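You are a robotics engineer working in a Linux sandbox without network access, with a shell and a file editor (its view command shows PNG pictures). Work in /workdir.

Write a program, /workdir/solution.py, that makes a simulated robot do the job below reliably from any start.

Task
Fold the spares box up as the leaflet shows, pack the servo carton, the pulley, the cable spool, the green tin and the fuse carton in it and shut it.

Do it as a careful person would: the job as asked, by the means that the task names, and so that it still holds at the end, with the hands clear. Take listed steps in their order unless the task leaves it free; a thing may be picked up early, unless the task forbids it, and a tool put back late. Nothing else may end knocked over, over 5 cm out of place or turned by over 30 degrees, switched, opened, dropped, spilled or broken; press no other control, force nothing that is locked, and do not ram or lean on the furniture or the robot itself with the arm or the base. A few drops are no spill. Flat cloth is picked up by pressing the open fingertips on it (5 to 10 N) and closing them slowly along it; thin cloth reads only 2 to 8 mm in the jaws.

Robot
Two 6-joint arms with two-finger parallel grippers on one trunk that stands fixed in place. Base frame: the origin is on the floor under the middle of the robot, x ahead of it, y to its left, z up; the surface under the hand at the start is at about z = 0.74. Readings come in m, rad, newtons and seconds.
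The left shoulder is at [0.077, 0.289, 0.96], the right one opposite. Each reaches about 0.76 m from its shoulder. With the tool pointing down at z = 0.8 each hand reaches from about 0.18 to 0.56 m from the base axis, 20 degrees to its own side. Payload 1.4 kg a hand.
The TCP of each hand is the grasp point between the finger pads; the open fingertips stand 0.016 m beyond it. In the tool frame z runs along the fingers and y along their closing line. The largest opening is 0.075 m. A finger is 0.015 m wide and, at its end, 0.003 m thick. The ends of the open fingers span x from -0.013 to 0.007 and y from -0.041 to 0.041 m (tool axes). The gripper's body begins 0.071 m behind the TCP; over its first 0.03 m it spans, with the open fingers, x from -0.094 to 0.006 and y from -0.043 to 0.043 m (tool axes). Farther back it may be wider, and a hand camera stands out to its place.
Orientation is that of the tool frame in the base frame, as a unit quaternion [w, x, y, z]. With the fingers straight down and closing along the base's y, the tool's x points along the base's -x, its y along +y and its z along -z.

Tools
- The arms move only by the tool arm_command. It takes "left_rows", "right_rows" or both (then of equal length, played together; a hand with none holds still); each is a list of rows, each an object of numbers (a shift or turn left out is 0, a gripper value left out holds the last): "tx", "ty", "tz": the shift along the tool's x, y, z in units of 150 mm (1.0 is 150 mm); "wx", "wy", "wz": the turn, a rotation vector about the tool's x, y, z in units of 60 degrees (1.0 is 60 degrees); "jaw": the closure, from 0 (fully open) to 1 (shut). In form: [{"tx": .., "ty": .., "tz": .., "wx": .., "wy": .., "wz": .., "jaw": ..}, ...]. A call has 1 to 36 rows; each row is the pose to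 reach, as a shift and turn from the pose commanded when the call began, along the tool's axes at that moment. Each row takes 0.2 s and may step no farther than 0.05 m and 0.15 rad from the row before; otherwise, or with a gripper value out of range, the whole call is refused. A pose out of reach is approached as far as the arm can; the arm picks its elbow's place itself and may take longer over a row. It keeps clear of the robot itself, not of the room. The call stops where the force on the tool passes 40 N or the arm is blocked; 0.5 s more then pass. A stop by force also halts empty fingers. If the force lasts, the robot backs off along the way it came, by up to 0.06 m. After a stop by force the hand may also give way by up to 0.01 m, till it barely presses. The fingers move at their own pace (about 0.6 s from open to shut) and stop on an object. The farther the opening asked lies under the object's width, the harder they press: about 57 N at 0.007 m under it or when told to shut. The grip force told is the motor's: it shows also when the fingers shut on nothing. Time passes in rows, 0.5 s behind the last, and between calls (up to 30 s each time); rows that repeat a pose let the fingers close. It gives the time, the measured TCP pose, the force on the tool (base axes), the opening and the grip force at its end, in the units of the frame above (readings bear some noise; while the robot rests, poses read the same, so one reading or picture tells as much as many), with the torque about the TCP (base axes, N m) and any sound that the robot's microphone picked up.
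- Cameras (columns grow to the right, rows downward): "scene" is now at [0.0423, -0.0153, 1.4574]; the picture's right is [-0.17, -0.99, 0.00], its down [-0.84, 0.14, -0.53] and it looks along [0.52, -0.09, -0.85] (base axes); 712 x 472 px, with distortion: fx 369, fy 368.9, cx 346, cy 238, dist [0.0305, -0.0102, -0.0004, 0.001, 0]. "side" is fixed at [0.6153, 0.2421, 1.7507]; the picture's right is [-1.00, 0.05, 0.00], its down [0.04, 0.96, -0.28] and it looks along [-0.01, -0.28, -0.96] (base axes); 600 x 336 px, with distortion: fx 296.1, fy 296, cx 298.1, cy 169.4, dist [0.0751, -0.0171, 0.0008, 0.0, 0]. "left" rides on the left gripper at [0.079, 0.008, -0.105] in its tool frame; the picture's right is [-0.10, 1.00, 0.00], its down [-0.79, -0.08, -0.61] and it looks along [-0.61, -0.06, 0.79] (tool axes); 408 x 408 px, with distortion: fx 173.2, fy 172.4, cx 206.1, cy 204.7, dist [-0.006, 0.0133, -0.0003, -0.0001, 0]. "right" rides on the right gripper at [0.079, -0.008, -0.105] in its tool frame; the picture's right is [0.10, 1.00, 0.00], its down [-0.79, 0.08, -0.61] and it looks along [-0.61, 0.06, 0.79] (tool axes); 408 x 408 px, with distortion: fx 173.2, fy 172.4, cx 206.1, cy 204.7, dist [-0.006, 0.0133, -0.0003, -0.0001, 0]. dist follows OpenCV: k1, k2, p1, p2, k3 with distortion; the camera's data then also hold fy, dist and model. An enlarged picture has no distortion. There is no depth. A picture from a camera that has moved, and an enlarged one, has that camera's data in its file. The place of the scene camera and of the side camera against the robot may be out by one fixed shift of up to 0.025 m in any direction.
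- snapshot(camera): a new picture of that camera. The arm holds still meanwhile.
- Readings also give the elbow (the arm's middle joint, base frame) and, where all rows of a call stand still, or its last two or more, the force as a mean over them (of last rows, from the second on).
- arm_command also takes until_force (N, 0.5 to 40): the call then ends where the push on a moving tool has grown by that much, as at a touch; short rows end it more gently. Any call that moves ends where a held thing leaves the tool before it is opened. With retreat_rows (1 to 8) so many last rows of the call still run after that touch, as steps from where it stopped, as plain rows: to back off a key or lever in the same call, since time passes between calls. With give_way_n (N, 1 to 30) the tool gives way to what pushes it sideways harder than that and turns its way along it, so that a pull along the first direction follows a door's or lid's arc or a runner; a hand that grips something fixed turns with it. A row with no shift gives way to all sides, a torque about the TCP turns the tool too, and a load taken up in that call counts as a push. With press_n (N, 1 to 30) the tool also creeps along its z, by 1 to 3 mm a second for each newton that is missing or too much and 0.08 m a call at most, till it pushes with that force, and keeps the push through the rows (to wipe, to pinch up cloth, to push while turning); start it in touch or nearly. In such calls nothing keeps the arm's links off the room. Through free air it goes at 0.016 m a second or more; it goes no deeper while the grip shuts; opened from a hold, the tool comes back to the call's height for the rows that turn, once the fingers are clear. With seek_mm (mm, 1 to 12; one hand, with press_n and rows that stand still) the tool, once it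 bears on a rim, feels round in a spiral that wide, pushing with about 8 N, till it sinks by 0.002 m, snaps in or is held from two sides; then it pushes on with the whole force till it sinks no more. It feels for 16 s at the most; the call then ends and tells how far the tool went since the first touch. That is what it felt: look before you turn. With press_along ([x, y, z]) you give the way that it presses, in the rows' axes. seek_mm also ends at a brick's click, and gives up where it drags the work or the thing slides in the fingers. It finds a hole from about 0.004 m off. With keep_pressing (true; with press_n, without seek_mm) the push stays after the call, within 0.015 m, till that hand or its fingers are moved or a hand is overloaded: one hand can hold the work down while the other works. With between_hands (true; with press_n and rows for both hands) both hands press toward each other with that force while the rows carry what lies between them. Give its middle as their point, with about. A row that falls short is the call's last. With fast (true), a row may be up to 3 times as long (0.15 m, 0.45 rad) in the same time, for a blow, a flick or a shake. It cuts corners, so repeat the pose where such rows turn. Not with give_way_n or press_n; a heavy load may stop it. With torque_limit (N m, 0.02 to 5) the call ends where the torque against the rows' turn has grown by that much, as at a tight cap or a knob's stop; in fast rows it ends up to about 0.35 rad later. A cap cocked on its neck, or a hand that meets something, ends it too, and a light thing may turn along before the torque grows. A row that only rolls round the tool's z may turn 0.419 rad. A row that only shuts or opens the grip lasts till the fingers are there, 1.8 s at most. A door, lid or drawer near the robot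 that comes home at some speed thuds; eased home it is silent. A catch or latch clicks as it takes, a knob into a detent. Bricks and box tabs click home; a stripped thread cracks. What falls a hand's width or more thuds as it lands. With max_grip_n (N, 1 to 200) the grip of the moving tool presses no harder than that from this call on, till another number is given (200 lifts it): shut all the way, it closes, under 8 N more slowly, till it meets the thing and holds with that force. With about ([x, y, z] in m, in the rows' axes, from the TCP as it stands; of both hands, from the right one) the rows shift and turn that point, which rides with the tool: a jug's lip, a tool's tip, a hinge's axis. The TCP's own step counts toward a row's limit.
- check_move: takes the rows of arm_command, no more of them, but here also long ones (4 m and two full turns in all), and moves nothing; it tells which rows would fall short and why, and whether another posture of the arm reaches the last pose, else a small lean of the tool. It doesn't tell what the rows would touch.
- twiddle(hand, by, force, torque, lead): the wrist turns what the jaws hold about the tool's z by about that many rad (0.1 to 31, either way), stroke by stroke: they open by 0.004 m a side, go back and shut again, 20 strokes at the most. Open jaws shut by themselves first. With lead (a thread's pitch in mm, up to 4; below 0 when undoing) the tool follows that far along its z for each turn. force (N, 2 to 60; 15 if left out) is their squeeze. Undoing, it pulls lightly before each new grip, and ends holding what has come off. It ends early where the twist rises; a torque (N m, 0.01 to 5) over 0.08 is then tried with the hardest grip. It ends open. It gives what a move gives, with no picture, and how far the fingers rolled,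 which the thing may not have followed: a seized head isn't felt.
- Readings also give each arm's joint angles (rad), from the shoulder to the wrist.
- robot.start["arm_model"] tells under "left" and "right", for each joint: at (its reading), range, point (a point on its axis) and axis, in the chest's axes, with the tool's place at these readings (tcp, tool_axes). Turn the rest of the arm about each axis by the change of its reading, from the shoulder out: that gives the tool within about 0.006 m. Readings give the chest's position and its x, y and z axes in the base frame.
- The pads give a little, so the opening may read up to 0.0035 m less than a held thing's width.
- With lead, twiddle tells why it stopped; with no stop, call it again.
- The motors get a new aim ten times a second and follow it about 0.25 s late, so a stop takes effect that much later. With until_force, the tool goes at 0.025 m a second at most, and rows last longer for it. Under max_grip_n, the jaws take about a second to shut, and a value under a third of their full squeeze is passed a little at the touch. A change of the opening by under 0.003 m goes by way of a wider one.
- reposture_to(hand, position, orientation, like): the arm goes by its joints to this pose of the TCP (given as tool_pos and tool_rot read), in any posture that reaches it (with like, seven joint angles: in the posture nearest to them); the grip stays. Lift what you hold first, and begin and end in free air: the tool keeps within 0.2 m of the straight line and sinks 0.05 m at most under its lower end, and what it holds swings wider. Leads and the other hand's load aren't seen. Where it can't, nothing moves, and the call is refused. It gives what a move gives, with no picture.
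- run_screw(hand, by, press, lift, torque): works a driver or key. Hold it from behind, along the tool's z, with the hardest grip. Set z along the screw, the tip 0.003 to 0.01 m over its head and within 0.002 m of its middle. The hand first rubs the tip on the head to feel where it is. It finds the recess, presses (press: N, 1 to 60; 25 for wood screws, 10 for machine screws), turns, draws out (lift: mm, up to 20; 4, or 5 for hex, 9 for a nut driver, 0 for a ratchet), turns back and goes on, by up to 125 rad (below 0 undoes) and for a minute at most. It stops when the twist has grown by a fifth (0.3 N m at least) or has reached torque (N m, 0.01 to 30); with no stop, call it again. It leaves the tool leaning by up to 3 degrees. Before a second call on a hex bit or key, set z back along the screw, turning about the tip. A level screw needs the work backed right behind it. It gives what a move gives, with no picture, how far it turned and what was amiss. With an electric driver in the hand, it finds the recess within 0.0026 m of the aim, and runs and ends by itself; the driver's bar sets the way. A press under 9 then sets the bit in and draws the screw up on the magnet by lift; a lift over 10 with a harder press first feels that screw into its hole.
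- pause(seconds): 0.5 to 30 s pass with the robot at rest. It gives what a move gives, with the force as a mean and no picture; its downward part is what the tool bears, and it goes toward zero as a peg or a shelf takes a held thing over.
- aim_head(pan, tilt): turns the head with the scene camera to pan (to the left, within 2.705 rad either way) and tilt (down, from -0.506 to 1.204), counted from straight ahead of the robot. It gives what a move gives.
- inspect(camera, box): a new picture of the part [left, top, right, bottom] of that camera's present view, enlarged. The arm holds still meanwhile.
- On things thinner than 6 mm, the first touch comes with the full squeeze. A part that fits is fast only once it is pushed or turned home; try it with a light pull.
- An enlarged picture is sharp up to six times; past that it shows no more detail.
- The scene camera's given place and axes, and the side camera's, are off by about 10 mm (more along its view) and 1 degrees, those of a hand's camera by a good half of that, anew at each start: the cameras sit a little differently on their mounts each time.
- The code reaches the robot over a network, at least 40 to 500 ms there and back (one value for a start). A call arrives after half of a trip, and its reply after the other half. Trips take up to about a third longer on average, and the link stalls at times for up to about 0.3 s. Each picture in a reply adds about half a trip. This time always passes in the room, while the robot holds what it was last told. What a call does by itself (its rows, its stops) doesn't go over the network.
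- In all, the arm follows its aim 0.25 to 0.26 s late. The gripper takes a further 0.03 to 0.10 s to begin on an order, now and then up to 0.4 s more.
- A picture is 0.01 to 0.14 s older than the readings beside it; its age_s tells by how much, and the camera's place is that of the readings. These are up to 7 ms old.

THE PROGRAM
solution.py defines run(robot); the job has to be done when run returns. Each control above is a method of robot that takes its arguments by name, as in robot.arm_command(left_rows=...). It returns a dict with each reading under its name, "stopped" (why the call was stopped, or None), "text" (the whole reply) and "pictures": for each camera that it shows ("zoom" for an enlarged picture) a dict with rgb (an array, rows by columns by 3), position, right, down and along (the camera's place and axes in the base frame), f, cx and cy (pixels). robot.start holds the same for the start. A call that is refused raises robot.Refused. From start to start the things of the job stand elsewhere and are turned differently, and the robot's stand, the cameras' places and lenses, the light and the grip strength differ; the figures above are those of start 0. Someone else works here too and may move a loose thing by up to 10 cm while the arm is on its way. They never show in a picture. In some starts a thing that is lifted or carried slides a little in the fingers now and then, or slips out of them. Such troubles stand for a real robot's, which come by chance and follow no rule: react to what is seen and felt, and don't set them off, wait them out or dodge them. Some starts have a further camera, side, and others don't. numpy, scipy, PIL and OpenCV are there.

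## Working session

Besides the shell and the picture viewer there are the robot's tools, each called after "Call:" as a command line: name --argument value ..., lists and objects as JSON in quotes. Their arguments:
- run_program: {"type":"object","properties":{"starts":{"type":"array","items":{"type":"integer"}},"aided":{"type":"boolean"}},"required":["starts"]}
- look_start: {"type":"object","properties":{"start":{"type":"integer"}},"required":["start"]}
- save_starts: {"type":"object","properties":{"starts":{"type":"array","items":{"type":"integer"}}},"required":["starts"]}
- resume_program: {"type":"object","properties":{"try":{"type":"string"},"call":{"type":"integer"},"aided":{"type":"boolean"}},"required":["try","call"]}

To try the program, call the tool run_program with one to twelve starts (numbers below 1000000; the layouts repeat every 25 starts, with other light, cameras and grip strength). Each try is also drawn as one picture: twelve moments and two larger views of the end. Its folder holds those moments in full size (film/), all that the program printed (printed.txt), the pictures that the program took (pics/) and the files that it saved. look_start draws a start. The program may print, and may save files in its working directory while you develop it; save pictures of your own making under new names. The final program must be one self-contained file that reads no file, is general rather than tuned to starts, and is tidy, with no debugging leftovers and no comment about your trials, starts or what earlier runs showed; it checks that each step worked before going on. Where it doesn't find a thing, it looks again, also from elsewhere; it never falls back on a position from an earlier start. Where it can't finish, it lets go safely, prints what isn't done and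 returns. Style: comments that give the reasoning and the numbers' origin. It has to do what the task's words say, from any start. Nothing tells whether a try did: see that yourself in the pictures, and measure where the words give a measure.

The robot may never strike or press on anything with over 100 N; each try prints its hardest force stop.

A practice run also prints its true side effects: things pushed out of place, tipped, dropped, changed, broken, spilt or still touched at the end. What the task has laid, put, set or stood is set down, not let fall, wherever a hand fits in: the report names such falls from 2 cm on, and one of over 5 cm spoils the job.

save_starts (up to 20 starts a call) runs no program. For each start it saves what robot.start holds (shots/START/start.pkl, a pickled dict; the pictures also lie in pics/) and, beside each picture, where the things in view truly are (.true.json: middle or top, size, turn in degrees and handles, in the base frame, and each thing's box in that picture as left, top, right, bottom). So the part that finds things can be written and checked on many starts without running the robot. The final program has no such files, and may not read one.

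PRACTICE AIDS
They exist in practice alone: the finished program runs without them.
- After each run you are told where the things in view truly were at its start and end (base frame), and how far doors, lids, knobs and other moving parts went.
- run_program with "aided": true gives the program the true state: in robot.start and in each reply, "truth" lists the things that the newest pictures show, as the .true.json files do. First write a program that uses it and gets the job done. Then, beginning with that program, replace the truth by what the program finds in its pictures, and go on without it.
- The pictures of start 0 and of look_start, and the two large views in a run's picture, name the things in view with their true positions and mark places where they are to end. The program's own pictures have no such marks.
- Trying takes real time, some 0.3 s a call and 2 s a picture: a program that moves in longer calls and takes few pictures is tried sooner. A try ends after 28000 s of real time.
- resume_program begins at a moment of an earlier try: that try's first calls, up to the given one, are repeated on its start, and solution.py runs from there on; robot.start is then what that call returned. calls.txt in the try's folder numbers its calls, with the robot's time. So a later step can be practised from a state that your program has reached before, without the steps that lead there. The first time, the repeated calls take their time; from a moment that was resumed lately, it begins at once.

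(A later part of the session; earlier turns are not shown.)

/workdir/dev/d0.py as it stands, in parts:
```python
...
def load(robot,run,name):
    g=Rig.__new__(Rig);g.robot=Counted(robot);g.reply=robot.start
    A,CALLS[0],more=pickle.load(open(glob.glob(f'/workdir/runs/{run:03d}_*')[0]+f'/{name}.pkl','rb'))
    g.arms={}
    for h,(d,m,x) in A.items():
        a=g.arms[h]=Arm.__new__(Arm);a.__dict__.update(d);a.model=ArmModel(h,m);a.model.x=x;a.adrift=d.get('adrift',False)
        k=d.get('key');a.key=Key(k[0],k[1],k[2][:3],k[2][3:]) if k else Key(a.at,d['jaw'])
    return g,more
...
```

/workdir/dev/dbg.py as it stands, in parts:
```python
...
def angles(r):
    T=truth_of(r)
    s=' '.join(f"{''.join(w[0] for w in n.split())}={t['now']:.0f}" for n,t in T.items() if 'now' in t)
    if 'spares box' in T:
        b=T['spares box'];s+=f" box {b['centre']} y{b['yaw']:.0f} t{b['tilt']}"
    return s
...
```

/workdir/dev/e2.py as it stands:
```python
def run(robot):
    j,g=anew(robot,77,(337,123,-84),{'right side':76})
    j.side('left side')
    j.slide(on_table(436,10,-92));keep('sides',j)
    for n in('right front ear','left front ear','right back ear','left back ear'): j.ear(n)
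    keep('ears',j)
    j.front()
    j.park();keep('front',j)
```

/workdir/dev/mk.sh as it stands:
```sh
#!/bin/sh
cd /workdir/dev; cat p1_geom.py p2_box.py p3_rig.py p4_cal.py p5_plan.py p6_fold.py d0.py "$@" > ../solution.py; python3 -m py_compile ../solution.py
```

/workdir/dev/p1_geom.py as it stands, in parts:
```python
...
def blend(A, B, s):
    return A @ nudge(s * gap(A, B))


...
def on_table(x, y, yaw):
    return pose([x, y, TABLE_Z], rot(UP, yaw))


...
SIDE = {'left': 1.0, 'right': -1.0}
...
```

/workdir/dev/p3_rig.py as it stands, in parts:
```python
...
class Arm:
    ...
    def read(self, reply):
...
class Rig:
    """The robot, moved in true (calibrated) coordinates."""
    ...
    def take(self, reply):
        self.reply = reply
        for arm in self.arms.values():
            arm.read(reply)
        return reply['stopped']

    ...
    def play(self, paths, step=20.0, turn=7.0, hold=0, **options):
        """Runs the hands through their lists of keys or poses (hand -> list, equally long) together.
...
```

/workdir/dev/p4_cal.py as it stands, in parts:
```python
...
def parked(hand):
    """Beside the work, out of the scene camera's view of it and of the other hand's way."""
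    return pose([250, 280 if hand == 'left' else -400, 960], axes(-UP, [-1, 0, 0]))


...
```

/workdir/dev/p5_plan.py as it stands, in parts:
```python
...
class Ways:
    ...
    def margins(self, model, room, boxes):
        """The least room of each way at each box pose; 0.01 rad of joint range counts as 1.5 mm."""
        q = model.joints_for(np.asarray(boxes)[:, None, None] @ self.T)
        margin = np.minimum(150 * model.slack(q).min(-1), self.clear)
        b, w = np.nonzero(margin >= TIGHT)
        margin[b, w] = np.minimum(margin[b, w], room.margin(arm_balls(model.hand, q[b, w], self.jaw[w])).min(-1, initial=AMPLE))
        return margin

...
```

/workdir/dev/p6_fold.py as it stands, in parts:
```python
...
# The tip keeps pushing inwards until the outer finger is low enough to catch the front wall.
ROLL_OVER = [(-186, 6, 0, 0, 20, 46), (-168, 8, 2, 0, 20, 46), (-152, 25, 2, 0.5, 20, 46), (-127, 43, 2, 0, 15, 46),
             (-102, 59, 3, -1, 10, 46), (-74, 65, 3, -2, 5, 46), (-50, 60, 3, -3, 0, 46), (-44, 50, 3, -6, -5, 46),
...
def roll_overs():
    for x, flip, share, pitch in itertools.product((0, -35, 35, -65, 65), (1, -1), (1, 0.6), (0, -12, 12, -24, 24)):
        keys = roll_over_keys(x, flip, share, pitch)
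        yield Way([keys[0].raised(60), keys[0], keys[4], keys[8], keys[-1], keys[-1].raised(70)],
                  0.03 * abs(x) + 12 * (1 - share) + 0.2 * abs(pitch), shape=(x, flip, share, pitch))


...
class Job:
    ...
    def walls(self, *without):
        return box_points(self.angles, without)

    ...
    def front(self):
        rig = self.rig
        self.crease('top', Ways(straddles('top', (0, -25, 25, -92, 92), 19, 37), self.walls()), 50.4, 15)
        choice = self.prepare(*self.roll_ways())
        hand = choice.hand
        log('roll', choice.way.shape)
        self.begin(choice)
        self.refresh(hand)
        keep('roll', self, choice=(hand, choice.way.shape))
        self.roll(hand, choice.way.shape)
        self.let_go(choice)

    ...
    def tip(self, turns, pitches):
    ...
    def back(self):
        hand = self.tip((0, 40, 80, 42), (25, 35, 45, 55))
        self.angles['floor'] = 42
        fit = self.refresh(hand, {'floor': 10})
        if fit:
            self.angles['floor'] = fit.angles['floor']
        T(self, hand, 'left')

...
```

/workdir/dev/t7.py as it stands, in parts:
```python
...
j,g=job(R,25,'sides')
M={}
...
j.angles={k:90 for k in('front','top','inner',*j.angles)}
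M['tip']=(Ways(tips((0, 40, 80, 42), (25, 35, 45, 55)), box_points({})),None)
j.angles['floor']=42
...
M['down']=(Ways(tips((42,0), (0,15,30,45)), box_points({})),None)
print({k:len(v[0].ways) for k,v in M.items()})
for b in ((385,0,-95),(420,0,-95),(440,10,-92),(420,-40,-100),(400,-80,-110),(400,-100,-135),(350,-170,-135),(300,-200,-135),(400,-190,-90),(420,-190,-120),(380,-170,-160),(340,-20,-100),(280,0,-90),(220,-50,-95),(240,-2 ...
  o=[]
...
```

```bash
cd /workdir/dev; cat > t8.py <<'E'
exec(open('/workdir/dev/t7.py').read().split("print({k:len")[0])
xs=np.arange(200,501,30);ys=np.arange(150,-331,-40)
for k in sys.argv[1:] if (sys:=__import__('sys')) else 0:
  k=k.replace('_',' ');W=M[k][0];print(k,'actor only; columns y',ys)
  rows=[[] for x in xs]
  for yaw in(-60,-90,-110,-135,-160):
    B=np.array([on_table(x,y,yaw) for x in xs for y in ys])
    S={h:np.where((m:=W.margins(g[h].model,j.room,B))>=6,m-W.cost,-99).max(1).reshape(len(xs),-1) for h in SIDE}
    for i in range(len(xs)):
      rows[i].append(''.join('.' if max(a,b)<-50 else ('Ll' if a>b else 'Rr')[int(max(a,b)<12)] for a,b in zip(S['left'][i],S['right'][i])))
  for x,r in list(zip(xs,rows))[::-1]:print(x,*r)
E
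time python3 t8.py roll tip left_wing right_wing flap right_front_ear
```

```text
roll actor only; columns y [ 150  110   70   30  -10  -50  -90 -130 -170 -210 -250 -290 -330]
500 LLRRRRRRRRRRR LLLRRRRRRRRRR LLLLLLRRRRRRR lllRRRRRRRRRR lllllRRRRRRRR
470 lRRRRRRRRRRRR LLLlrRRRRRRRR LLLLLLlrRRRRR llLLRRRRRRRRR lllllRRRRRRRR
440 RRRRRRRRRRRRR ............r llllLlllrrRRR LLLLLLRRRRRRR llllllRRRRRRR
410 rrrrrrrrrrrRR ............. llllllll...rr lllllLRRRRRRR llllllRRRRRRR
380 ...........rR ............. ............. llllllllRRRRR llllLLRRRRRRR
350 ...........rR ............. ............. llllllllllrrr lllllllRRRRRR
320 ...........rR ............. ............. ............. llllllllRRRRR
290 ...........rR ............. ............. ............. lllllllllRRRR
260 ...........rr ............. ............. ............. lllllllll.rrr
230 ...........rr ............. ............. ............. .............
200 ............. ............. ............. ............. .............
tip actor only; columns y [ 150  110   70   30  -10  -50  -90 -130 -170 -210 -250 -290 -330]
500 ............. ............. ............. ............. ...RRRRRRRRrr
470 ............. ............. ............. .rrrrrrrr.... ...RRRRRRRRRr
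440 ............. ............. ............. rRRRRRrrrrr.. ..rRRRRRRRRRr
410 llllll....... ............. ............. RRRRRRRRRrrr. ..RRRrrRRRRRR
380 lllll........ ............. .....rrr..... rrRRRRRRRRrrr l.....RRRRRRR
350 ............. ............. ...rrrrrr.... .rrrrrr...... .....rRRRRRRR
320 ............. ............r ............. ......rrrrrr. .....rRRRRRRr
290 l........rrrr ............r ........rrrrr .....RRRRrrrr .....RRRRRRRR
260 ll......rrrrr ............. ............. ....RRRRRRRRr .....RRRRRRRR
230 ...........RR ............. ............. l..RrrRRRRRRR ....rRRRRRRRR
200 ...........rR ............. ............. ...r.rrrrrrrr ....RRRRRRRRR
left wing actor only; columns y [ 150  110   70   30  -10  -50  -90 -130 -170 -210 -250 -290 -330]
500 ............. ............. ............. ............. .............
470 ............. ............. ............. ............. .............
440 ............. ............. ............. ............. ........rrr..
410 ........rrrrr ...........rr ............. ............. ......rRRrrrr
380 .......rrrrrr l........rrrr l........rrrr ......r.rrrrr ....RRRRRRRRr
350 l......rrRRRR ll.....rrrrrr ll.....rrrrrr ll...rrrrRRRr l.RRRRRRRRRRR
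320 ll....rrRRRRR lll...rrrRRRR lll...rrrRRRR lll.RRRRRRRRR RRRRRRRRRRRRR
290 lll..rrRRRRRR lll...rrRRRRR lll..rrRRRRRR lllRRRRRRRRRR RRRRRRRRRRRRR
260 llll.rrRRRRRR llll.rrRRRRRR llllrRRRRRRRR llRRRRRRRRRRR RRRRRRRRRRRRR
230 lllllrRRRRRRR llllrrRRRRRRR lllrRRRRRRRRR llRRRRRRRRRRR RRRrrrRRRRRRR
200 llllrRRRRRRRR llllrRRRRRRRR lllRRRRRRRRRR lRRRRRRRRRRRR rrrrrrrRRRRRR
right wing actor only; columns y [ 150  110   70   30  -10  -50  -90 -130 -170 -210 -250 -290 -330]
500 ............. ............. ............. ............. .............
470 ............. ............. ............. ............. .............
440 ............. ............. ............. ............. .............
410 ............. .........rrrr ..........rrr ............. .............
380 ........rrrrr ........rrrrr l.......rrrrr l........rrrr .......rrrrrr
350 ll....rrrrrrr l......rrrrrr ll.....rrrrRr lll....rrrrrr ll...rrrrrrrr
320 llll.rrrRRRRR ll....rrRRRRR ll....rrrRRRR lll...rrrRRRR ....rrRRRRRRR
290 lllllrrRRRRRR lll..rrRRRRRR lll...rrRRRRR llllrrrRRRRRR rrrrRRRRRRRRR
260 lllllrRRRRRRR llll.rrRRRRRR llll.rrRRRRRR llllrrRRRRRRR rrrrrrrrrrrRR
230 llllrrRRRRRRR llllrrRRRRRRR llll.rRRRRRRR lllrrRRRRRRRR ..........rRR
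200 lllllRRRRRRRR llllrrRRRRRRR llllrRRRRRRRR lll.RRRRRRRRR ..........rRR
flap actor only; columns y [ 150  110   70   30  -10  -50  -90 -130 -170 -210 -250 -290 -330]
500 ............. ............. ............. ............. rrrrrrrrrrr..
470 ............. ............. ............. ............. rrrRRRRRrrrr.
440 ............. ............. ............. ...rrrrr.rr.. rrRRRRRRRRRrr
410 ............. ............. ............. rrrrrrrrrrrr. rRRRRRRRRRRRr
380 lllll........ ............. .....rrr..... rrrrrRRRRrrRr rRRRRRRRRRRRR
350 lllllll.....R ............. .....rrRRr... rrRRRRRRRRRRR RRRRRRRRRRRRR
320 llllllll..rRR ............. ...rrrrRRRRR. rRRRRRRRRRRRR RRRRRRRRRRRRR
290 lllllllllRRRR llllrrRRRRRRR .rrrrRRRRRRRR RRRRRRRRRRRRR RRRRRRRRRRRRR
260 llllllllRRRRR llllrRRRRRRRR rrrRRRRRRRRRR RRRRRRRRRRRRR RRRRRRRRRRRRR
230 lllllllRRRRRR lllrrRRRRRRRR rrRRRRRRRRRRR RRRRRRRRRRRRR RRRRRRRRRRRRR
200 llllllRRRRRRR lllrRRRRRRRRR RRRRRRRRRRRRR RRRRRRRRRRRRR lRRRRRRRRRRRR
right front ear actor only; columns y [ 150  110   70   30  -10  -50  -90 -130 -170 -210 -250 -290 -330]
500 LLRRRRRRRRRRR LLLLLRRRRRRRR RRRRRRRRRRRRR LLLLRRRRRRRRR LLLLRRRRRRRRR
470 LLRRRRRRRRRRR LLLLRRRRRRRRR LLRRRRRRRRRRR LLLLRRRRRRRRR LLLLLLRRRRRRR
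440 LLLRRRRRRRRRR LLRRRRRRRRRRR LLRRRRRRRRRRR LLLLRRRRRRRRR LLLLLLRRRRRRR
410 LLLRRRRRRRRRR LLRRRRRRRRRRR LLrRRRRRRRRRR llllrrrrrrrrr LLLlllrRRRRRR
380 LLRRRRRRRRRRR LlRRRRRRRRRRR ...rrrrrrrrrr ............. .............
350 LRRRRRRRRRRRR l..........rr ............. ............. .............
320 lRRRRRRRRRRRR ............. ............. ............. .............
290 .rrrrrrrrRRRR ............. ............. ............. .............
260 ...........rR ............. ............. ............. .............
230 ............r ............. ............. ............. .............
200 ............r ............. ............. ............. .............
real	0m42.148s
user	0m36.942s
sys	0m1.932s
```

```bash
cd /workdir/dev; python3 - <<'E'
s=open('p6_fold.py').read()
def rep(a,b,n=1):
    global s
    assert a in s,a
    s=s.replace(a,b)
rep("""[(-186, 6, 0, 0, 20, 46), (-168, 8, 2, 0, 20, 46), (-152, 25, 2, 0.5, 20, 46), (-127, 43, 2, 0, 15, 46),""","""[(-184, 7, 0, 0, 12, 4), (-166, 10, 2, 0, 12, 4), (-151, 26, 2, 0.5, 12, 20), (-127, 43, 2, 0, 12, 40),""")
rep("(1, -1), (1, 0.6), (0,","(1, -1), (1, 0.4), (0,").__class__
rep("12 * (1 - share)","8 * (1 - share)")
rep("19, 37), self.walls()), 50.4, 15)","19, 37), self.walls()), 50.4, 20)")
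rep("self.tip((0, 40, 80, 42), (25, 35, 45, 55))","self.tip((0, 36, 72, 36), (20, 28, 36, 44, 52, 60))")
rep("self.angles['floor'] = 42","self.angles['floor'] = 35")
open('p6_fold.py','w').write(s)
s=open('t7.py').read()
s=s.replace("(0, 40, 80, 42), (25, 35, 45, 55)","(0, 36, 72, 36), (20, 28, 36, 44, 52, 60)").replace("=42","=35").replace("(42,0)","(35,0)")
a=s.index("for b in (");b=s.index("\n",a)
s=s[:a]+"for b in eval(__import__('sys').argv[1]):"+s[b:]
open('t7.py','w').write(s)
E
./mk.sh e3.py e2.py; python3 t7.py "[(440,10,-92),(440,60,-110),(450,90,-120),(430,40,-120),(420,100,-135),(400,60,-135),(380,40,-130),(300,0,-130),(280,0,-135),(260,-20,-120),(260,-20,-110)]"
```

```text
{'right front ear': 169, 'left front ear': 169, 'right back ear': 167, 'left back ear': 168, 'top': 22, 'roll': 100, 'tip': 54, 'left wing': 30, 'right wing': 30, 'flap': 30, 'down': 48}
(440, 10, -92) rfe:r18 lfe:l19 rbe:r16 lbe:l16 t:r16 r:l12 t:- lw:- rw:- f:- d:l24
(440, 60, -110) rfe:r14 lfe:l18 rbe:r18 lbe:- t:r9 r:l21 t:- lw:- rw:- f:- d:l24
(450, 90, -120) rfe:l15 lfe:l17 rbe:r18 lbe:- t:r17 r:l22 t:- lw:- rw:- f:- d:l24
(430, 40, -120) rfe:r9 lfe:l17 rbe:r20 lbe:- t:r20 r:l22 t:r15 lw:- rw:- f:- d:r24
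(420, 100, -135) rfe:l13 lfe:l19 rbe:r20 lbe:- t:l16 r:l22 t:r23 lw:- rw:- f:r7 d:r25
(400, 60, -135) rfe:- lfe:l18 rbe:r21 lbe:- t:l16 r:l22 t:r24 lw:- rw:- f:r9 d:r25
(380, 40, -130) rfe:- lfe:l18 rbe:r21 lbe:l15 t:l17 r:l17 t:r24 lw:- rw:- f:r9 d:r25
(300, 0, -130) rfe:- lfe:l15 rbe:r21 lbe:l17 t:- r:- t:- lw:r13 rw:- f:r15 d:l24
(280, 0, -135) rfe:- lfe:l15 rbe:r20 lbe:l19 t:- r:- t:r17 lw:r16 rw:r-1 f:r16 d:r25
(260, -20, -120) rfe:- lfe:- rbe:r19 lbe:l19 t:- r:- t:- lw:r13 rw:- f:r16 d:l23
(260, -20, -110) rfe:- lfe:- rbe:r19 lbe:l18 t:- r:- t:- lw:r10 rw:- f:r14 d:l6
```

```bash
cd /workdir/dev; cat > e2.py <<'E'
def run(robot):
    g=Rig(robot);out={'start':robot.start}
    g.play({h:[blend(g[h].at,parked(h),1)] for h in SIDE},step=40,hold=1)
    for k,pt in enumerate(((0.0,1.0),(0.55,1.0))):
        g.take(robot.aim_head(pan=pt[0],tilt=pt[1]));out[k]=robot.snapshot(camera='scene')
    pickle.dump(out,open('views.pkl','wb'))
E
./mk.sh e3.py e2.py
```

```text
(no output)
```

Call:
run_program --starts '[16,21,5]'

```text
start 16: the program ran to its end; ended at 6 s after 5 calls; force stops 0; side effects: none; picture: runs/030_start16/film.png
truly, at the start (base frame, m): spares box middle [0.343, 0.111, 0.741], turned -84.0 degrees; servo carton middle [0.406, 0.399, 0.757], turned 139.0 degrees; spares box inside top [0.345, 0.112, 0.743], turned -84.0 degrees; pulley middle [0.334, 0.469, 0.756], turned 139.0 degrees; cable spool middle [0.473, 0.474, 0.756], turned 139.0 degrees; green tin middle [0.412, 0.559, 0.756], turned 139.0 degrees; fuse carton middle [0.526, 0.551, 0.755], turned 139.0 degrees; spares box right front ear middle [0.257, -0.033, 0.741], turned to -0.0 degrees (shut 90.0, open 0.0); spares box front wall middle [0.244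, 0.1, 0.741], turned to -0.0 degrees (shut 90.0, open 0.0); spares box wall top middle [0.219, 0.098, 0.741], turned to -0.0 degrees (shut 90.0, open 0.0); spares box inner wall middle [0.193, 0.095, 0.741], turned to -0.0 degrees (shut 90.0, open 0.0); spares box right side middle [0.358, -0.022, 0.741], turned to 0.0 degrees (shut 90.0, open 0.0); spares tray middle [0.432, 0.503, 0.746], turned 139.0 degrees; spares box left side middle [0.328, 0.245, 0.741], turned to 0.0 degrees (shut 90.0, open 0.0); spares box right back ear middle [0.456, -0.011, 0.741], turned to 0.0 degrees (shut 90.0, open 0.0); spares box back wall middle [0.442, 0.122, 0.741], turned to -0.0 degrees (shut 90.0, open 0.0)
truly, at the end (base frame, m): spares box middle [0.343, 0.111, 0.741], turned -84.0 degrees; servo carton middle [0.406, 0.399, 0.757], turned 139.0 degrees; spares box inside top [0.345, 0.112, 0.743], turned -84.0 degrees; pulley middle [0.334, 0.469, 0.756], turned 139.0 degrees; cable spool middle [0.473, 0.474, 0.756], turned 139.0 degrees; green tin middle [0.412, 0.559, 0.756], turned 139.0 degrees; fuse carton middle [0.526, 0.551, 0.755], turned 139.0 degrees; spares box left front ear middle [0.227, 0.233, 0.741], turned to -0.0 degrees (shut 90.0, open 0.0); spares box left side middle [0.328, 0.245, 0.741], turned to 0.0 degrees (shut 90.0, open 0.0); spares box left back ear middle [0.426, 0.255, 0.741], turned to 0.0 degrees (shut 90.0, open 0.0); spares box front wall middle [0.244, 0.1, 0.741], turned to -0.0 degrees (shut 90.0, open 0.0); spares box wall top middle [0.219, 0.098, 0.741], turned to -0.0 degrees (shut 90.0, open 0.0); spares box inner wall middle [0.193, 0.095, 0.741], turned to -0.0 degrees (shut 90.0, open 0.0); spares box back wall middle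 [0.442, 0.122, 0.741], turned to -0.0 degrees (shut 90.0, open 0.0); spares box left lid wing middle [0.524, 0.256, 0.741], turned to 0.0 degrees (shut 90.0, open 0.0); spares tray middle [0.432, 0.503, 0.746], turned 139.0 degrees
truly, parts that move: spares box right front ear turns from 90 (shut) to 0 (open) degrees: -0 at the start, -0 to -0 on the way, -0 at the end; spares box front wall turns from 90 (shut) to 0 (open) degrees: -0 at the start, -0 to -0 on the way, -0 at the end; spares box wall top turns from 90 (shut) to 0 (open) degrees: -0 at the start, -0 to -0 on the way, -0 at the end; spares box inner wall turns from 90 (shut) to 0 (open) degrees: -0 at the start, -0 to -0 on the way, -0 at the end; spares box right side turns from 90 (shut) to 0 (open) degrees: 0 at the start, 0 to 0 on the way, 0 at the end; spares box left side turns from 90 (shut) to 0 (open) degrees: 0 at the start, 0 to 0 on the way, 0 at the end; spares box right back ear turns from 90 (shut) to 0 (open) degrees: 0 at the start, 0 to 0 on the way, 0 at the end; spares box back wall turns from 90 (shut) to 0 (open) degrees: -0 at the start, -0 to -0 on the way, -0 at the end

start 21: the program ran to its end; ended at 6 s after 5 calls; force stops 0; side effects: none; picture: runs/030_start21/film.png
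truly, at the start (base frame, m): spares box middle [0.27, -0.206, 0.741], turned -168.0 degrees; servo carton middle [0.623, 0.125, 0.757], turned -41.0 degrees; spares box inside top [0.271, -0.208, 0.743], turned -168.0 degrees; pulley middle [0.695, 0.056, 0.756], turned -41.0 degrees; cable spool middle [0.555, 0.051, 0.756], turned -41.0 degrees; green tin middle [0.616, -0.035, 0.756], turned -41.0 degrees; fuse carton middle [0.502, -0.026, 0.755], turned -41.0 degrees; spares box front wall middle [0.249, -0.109, 0.741], turned to -0.0 degrees (shut 90.0, open 0.0); spares box wall top middle [0.243, -0.084, 0.741], turned to -0.0 degrees (shut 90.0, open 0.0); spares box inner wall middle [0.238, -0.059, 0.741], turned to 0.0 degrees (shut 90.0, open 0.0); spares box left side middle [0.401, -0.177, 0.741], turned to 0.0 degrees (shut 90.0, open 0.0); spares box left front ear middle [0.379, -0.078, 0.741], turned to -0.0 degrees (shut 90.0, open 0.0); spares box back wall middle [0.292, -0.303, 0.741], turned to -0.0 degrees (shut 90.0, open 0.0); spares box right side middle [0.139, -0.235, 0.741], turned to 0.0 degrees (shut 90.0, open 0.0); spares box left back ear middle [0.422, -0.274, 0.741], turned to 0.0 degrees (shut 90.0, open 0.0); spares box right back ear middle [0.161, -0.331, 0.741], turned to 0.0 degrees (shut 90.0, open 0.0)
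truly, at the end (base frame, m): spares box middle [0.27, -0.206, 0.741], turned -168.0 degrees; servo carton middle [0.623, 0.125, 0.757], turned -41.0 degrees; spares box inside top [0.271, -0.208, 0.743], turned -168.0 degrees; pulley middle [0.695, 0.056, 0.756], turned -41.0 degrees; cable spool middle [0.555, 0.051, 0.756], turned -41.0 degrees; green tin middle [0.616, -0.035, 0.756], turned -41.0 degrees; fuse carton middle [0.502, -0.026, 0.755], turned -41.0 degrees; spares box lid middle [0.312, -0.395, 0.741], turned to 0.0 degrees (shut 90.0, open 0.0); spares box right lid wing middle [0.191, -0.424, 0.741], turned to 0.0 degrees (shut 90.0, open 0.0); spares box lid flap middle [0.331, -0.482, 0.741], turned to 0.0 degrees (shut 90.0, open 0.0); spares box back wall middle [0.292, -0.303, 0.741], turned to -0.0 degrees (shut 90.0, open 0.0); spares box right back ear middle [0.161, -0.331, 0.741], turned to 0.0 degrees (shut 90.0, open 0.0); spares box left lid wing middle [0.434, -0.371, 0.741], turned to 0.0 degrees (shut 90.0, open 0.0); spares box right side middle [0.139, -0.235, 0.741], turned to 0.0 degrees (shut 90.0, open 0.0); spares box left back ear middle [0.422, -0.274, 0.741], turned to 0.0 degrees (shut 90.0, open 0.0); spares box left side middle [0.401, -0.177, 0.741], turned to 0.0 degrees (shut 90.0, open 0.0)
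truly, parts that move: spares box front wall turns from 90 (shut) to 0 (open) degrees: -0 at the start, -0 to -0 on the way, -0 at the end; spares box wall top turns from 90 (shut) to 0 (open) degrees: -0 at the start, -0 to -0 on the way, -0 at the end; spares box inner wall turns from 90 (shut) to 0 (open) degrees: 0 at the start, 0 to 0 on the way, 0 at the end; spares box left side turns from 90 (shut) to 0 (open) degrees: 0 at the start, 0 to 0 on the way, 0 at the end; spares box left front ear turns from 90 (shut) to 0 (open) degrees: -0 at the start, -0 to -0 on the way, -0 at the end; spares box back wall turns from 90 (shut) to 0 (open) degrees: -0 at the start, -0 to -0 on the way, -0 at the end; spares box right side turns from 90 (shut) to 0 (open) degrees: 0 at the start, 0 to 0 on the way, 0 at the end; spares box left back ear turns from 90 (shut) to 0 (open) degrees: 0 at the start, 0 to 0 on the way, 0 at the end

start 5: the program ran to its end; ended at 6 s after 5 calls; force stops 0; side effects: none; picture: runs/030_start5/film.png
truly, at the start (base frame, m): spares box middle [0.416, -0.196, 0.741], turned -57.0 degrees; servo carton middle [0.474, 0.145, 0.757], turned 107.0 degrees; spares box inside top [0.418, -0.195, 0.743], turned -57.0 degrees; pulley middle [0.449, 0.242, 0.756], turned 107.0 degrees; cable spool middle [0.57, 0.173, 0.756], turned 107.0 degrees; green tin middle [0.564, 0.278, 0.756], turned 107.0 degrees; fuse carton middle [0.656, 0.21, 0.755], turned 107.0 degrees; spares box left front ear middle [0.258, -0.139, 0.741], turned to -0.0 degrees (shut 90.0, open 0.0); spares box left side middle [0.343, -0.083, 0.741], turned to 0.0 degrees (shut 90.0, open 0.0); spares box left back ear middle [0.425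, -0.03, 0.741], turned to 0.0 degrees (shut 90.0, open 0.0); spares box front wall middle [0.333, -0.25, 0.741], turned to -0.0 degrees (shut 90.0, open 0.0); spares box wall top middle [0.311, -0.264, 0.741], turned to -0.0 degrees (shut 90.0, open 0.0); spares tray middle [0.55, 0.219, 0.746], turned 107.0 degrees; spares box inner wall middle [0.29, -0.278, 0.741], turned to -0.0 degrees (shut 90.0, open 0.0); spares box back wall middle [0.499, -0.141, 0.741], turned to -0.0 degrees (shut 90.0, open 0.0); spares box left lid wing middle [0.512, 0.015, 0.741], turned to 0.0 degrees (shut 90.0, open 0.0)
truly, at the end (base frame, m): spares box middle [0.416, -0.196, 0.741], turned -57.0 degrees; servo carton middle [0.474, 0.145, 0.757], turned 107.0 degrees; spares box inside top [0.418, -0.195, 0.743], turned -57.0 degrees; pulley middle [0.449, 0.242, 0.756], turned 107.0 degrees; cable spool middle [0.57, 0.173, 0.756], turned 107.0 degrees; green tin middle [0.564, 0.278, 0.756], turned 107.0 degrees; fuse carton middle [0.656, 0.21, 0.755], turned 107.0 degrees; spares box inner wall middle [0.29, -0.278, 0.741], turned to -0.0 degrees (shut 90.0, open 0.0); spares box wall top middle [0.311, -0.264, 0.741], turned to -0.0 degrees (shut 90.0, open 0.0); spares box right front ear middle [0.404, -0.364, 0.741], turned to -0.0 degrees (shut 90.0, open 0.0); spares box front wall middle [0.333, -0.25, 0.741], turned to -0.0 degrees (shut 90.0, open 0.0); spares box right side middle [0.489, -0.308, 0.741], turned to 0.0 degrees (shut 90.0, open 0.0); spares box left front ear middle [0.258, -0.139, 0.741], turned to -0.0 degrees (shut 90.0, open 0.0); spares tray middle [0.55, 0.219, 0.746], turned 107.0 degrees; spares box left side middle [0.343, -0.083, 0.741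], turned to 0.0 degrees (shut 90.0, open 0.0); spares box right back ear middle [0.572, -0.254, 0.741], turned to 0.0 degrees (shut 90.0, open 0.0)
truly, parts that move: spares box left front ear turns from 90 (shut) to 0 (open) degrees: -0 at the start, -0 to -0 on the way, -0 at the end; spares box left side turns from 90 (shut) to 0 (open) degrees: 0 at the start, 0 to 0 on the way, 0 at the end; spares box left back ear turns from 90 (shut) to 0 (open) degrees: 0 at the start, 0 to 0 on the way, 0 at the end; spares box front wall turns from 90 (shut) to 0 (open) degrees: -0 at the start, -0 to -0 on the way, -0 at the end; spares box wall top turns from 90 (shut) to 0 (open) degrees: -0 at the start, -0 to -0 on the way, -0 at the end; spares box inner wall turns from 90 (shut) to 0 (open) degrees: -0 at the start, -0 to -0 on the way, -0 at the end; spares box back wall turns from 90 (shut) to 0 (open) degrees: -0 at the start, -0 to -0 on the way, -0 at the end; spares box left lid wing turns from 90 (shut) to 0 (open) degrees: 0 at the start, 0 to 0 on the way, 0 at the end
```

```bash
cd /workdir; python3 - <<'E'
import pickle,glob,numpy as np,cv2
rows=[]
for f in sorted(glob.glob('runs/030*/views.pkl')):
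    d=pickle.load(open(f,'rb'));rows.append(np.hstack([d[k]['pictures']['scene']['rgb'] for k in(0,1)]))
cv2.imwrite('dev/a.png',np.vstack(rows)[...,::-1])
E
```

```text
(no output)
```

View /workdir/dev/a.png

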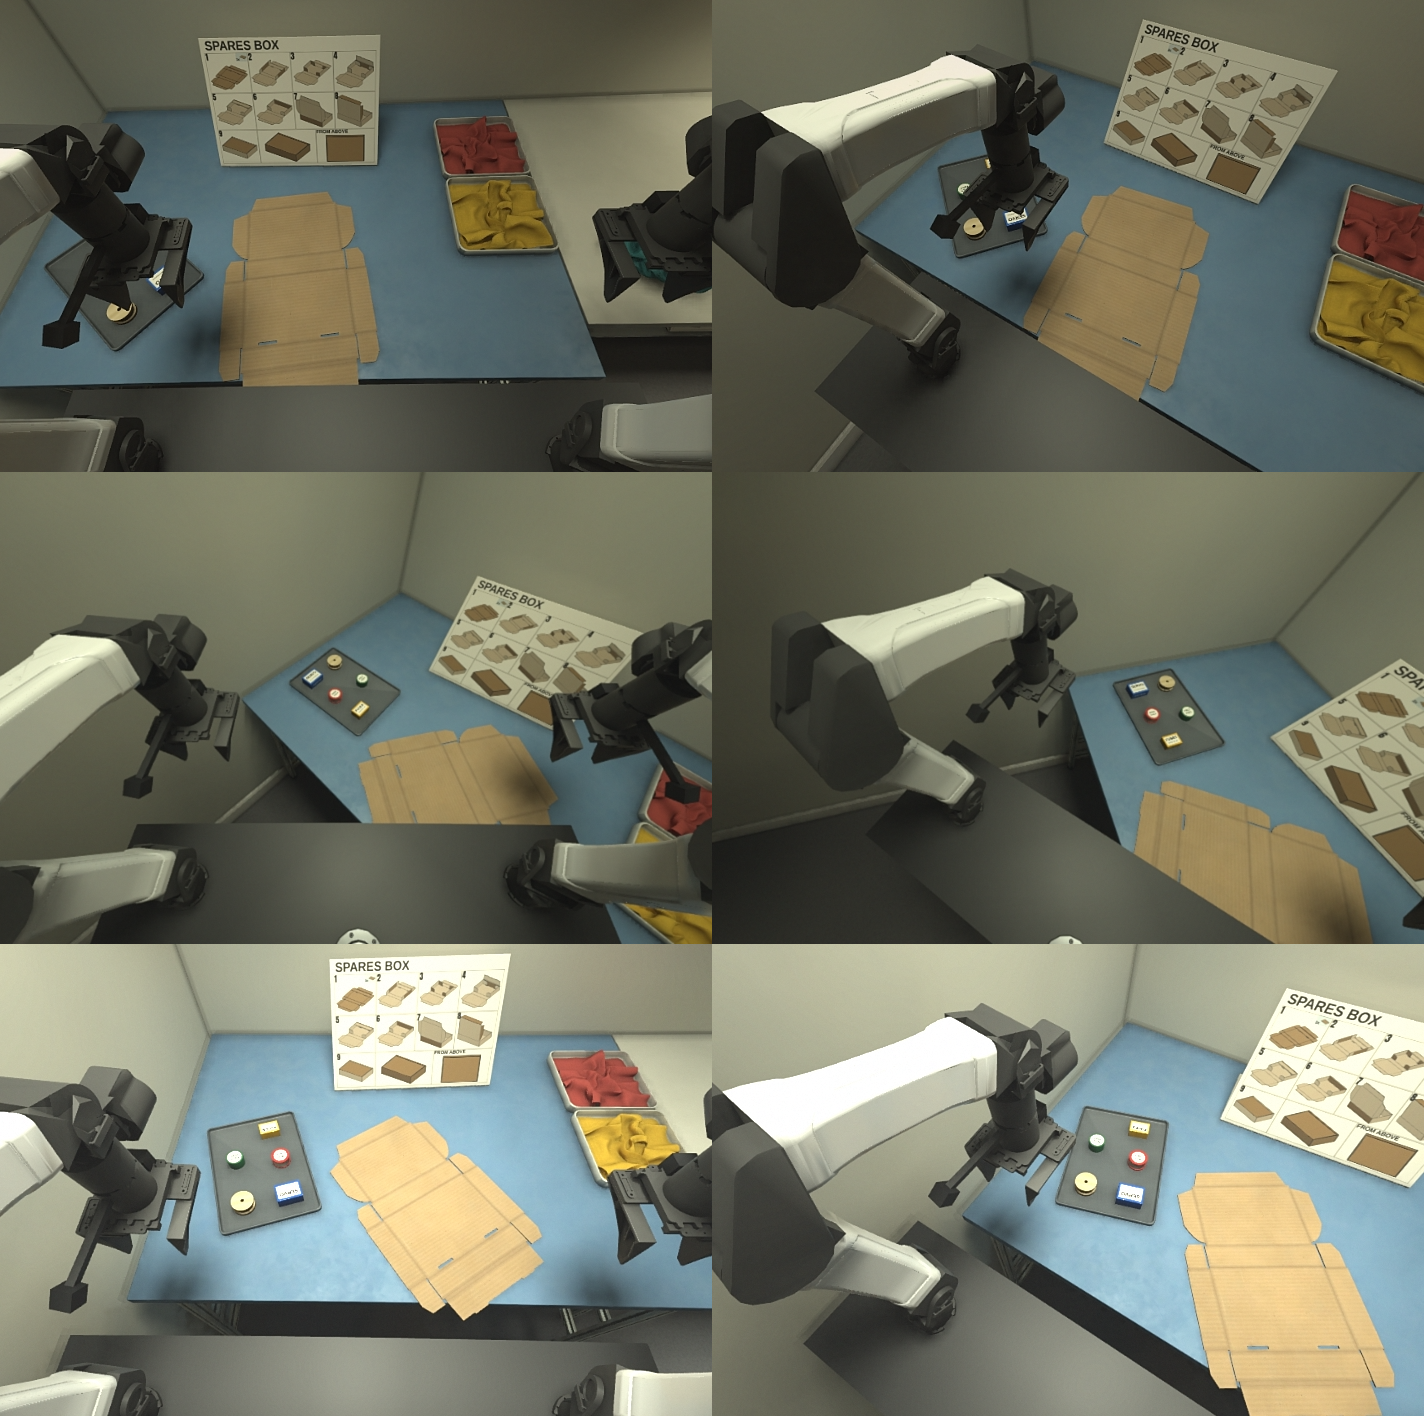

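```bash
cd /workdir; ls dev; wc -l dev/p*.py dev/e*.py dev/d0.py
```

```text
a.png
b.png
cal1.py
cal2.py
cal3.py
cal4.pkl
cal4.py
cal5.py
d0.py
dbg.py
e1.py
e2.py
e3.py
exp1.py
exp2.py
geo.py
kin.py
lg.sh
lib.py
lib_old.py
m0.png
m18.png
m9.png
mk.sh
mont.py
o1
o2
old
p1_geom.py
p2_box.py
p3_rig.py
p4_cal.py
p5_plan.py
p6_fold.py
rect.png
rect.py
s3.py
sim2.py
summ.py
t1.py
t2.py
t3.py
t4.py
t5.py
t6.py
t7.py
t8.py
t9.py
t_ik.py
top.py
vis0.py
  224 dev/p1_geom.py
  260 dev/p2_box.py
  185 dev/p3_rig.py
  145 dev/p4_cal.py
  190 dev/p5_plan.py
  424 dev/p6_fold.py
   14 dev/e1.py
    6 dev/e2.py
   27 dev/e3.py
   36 dev/exp1.py
   28 dev/exp2.py
   51 dev/d0.py
 1590 total
```

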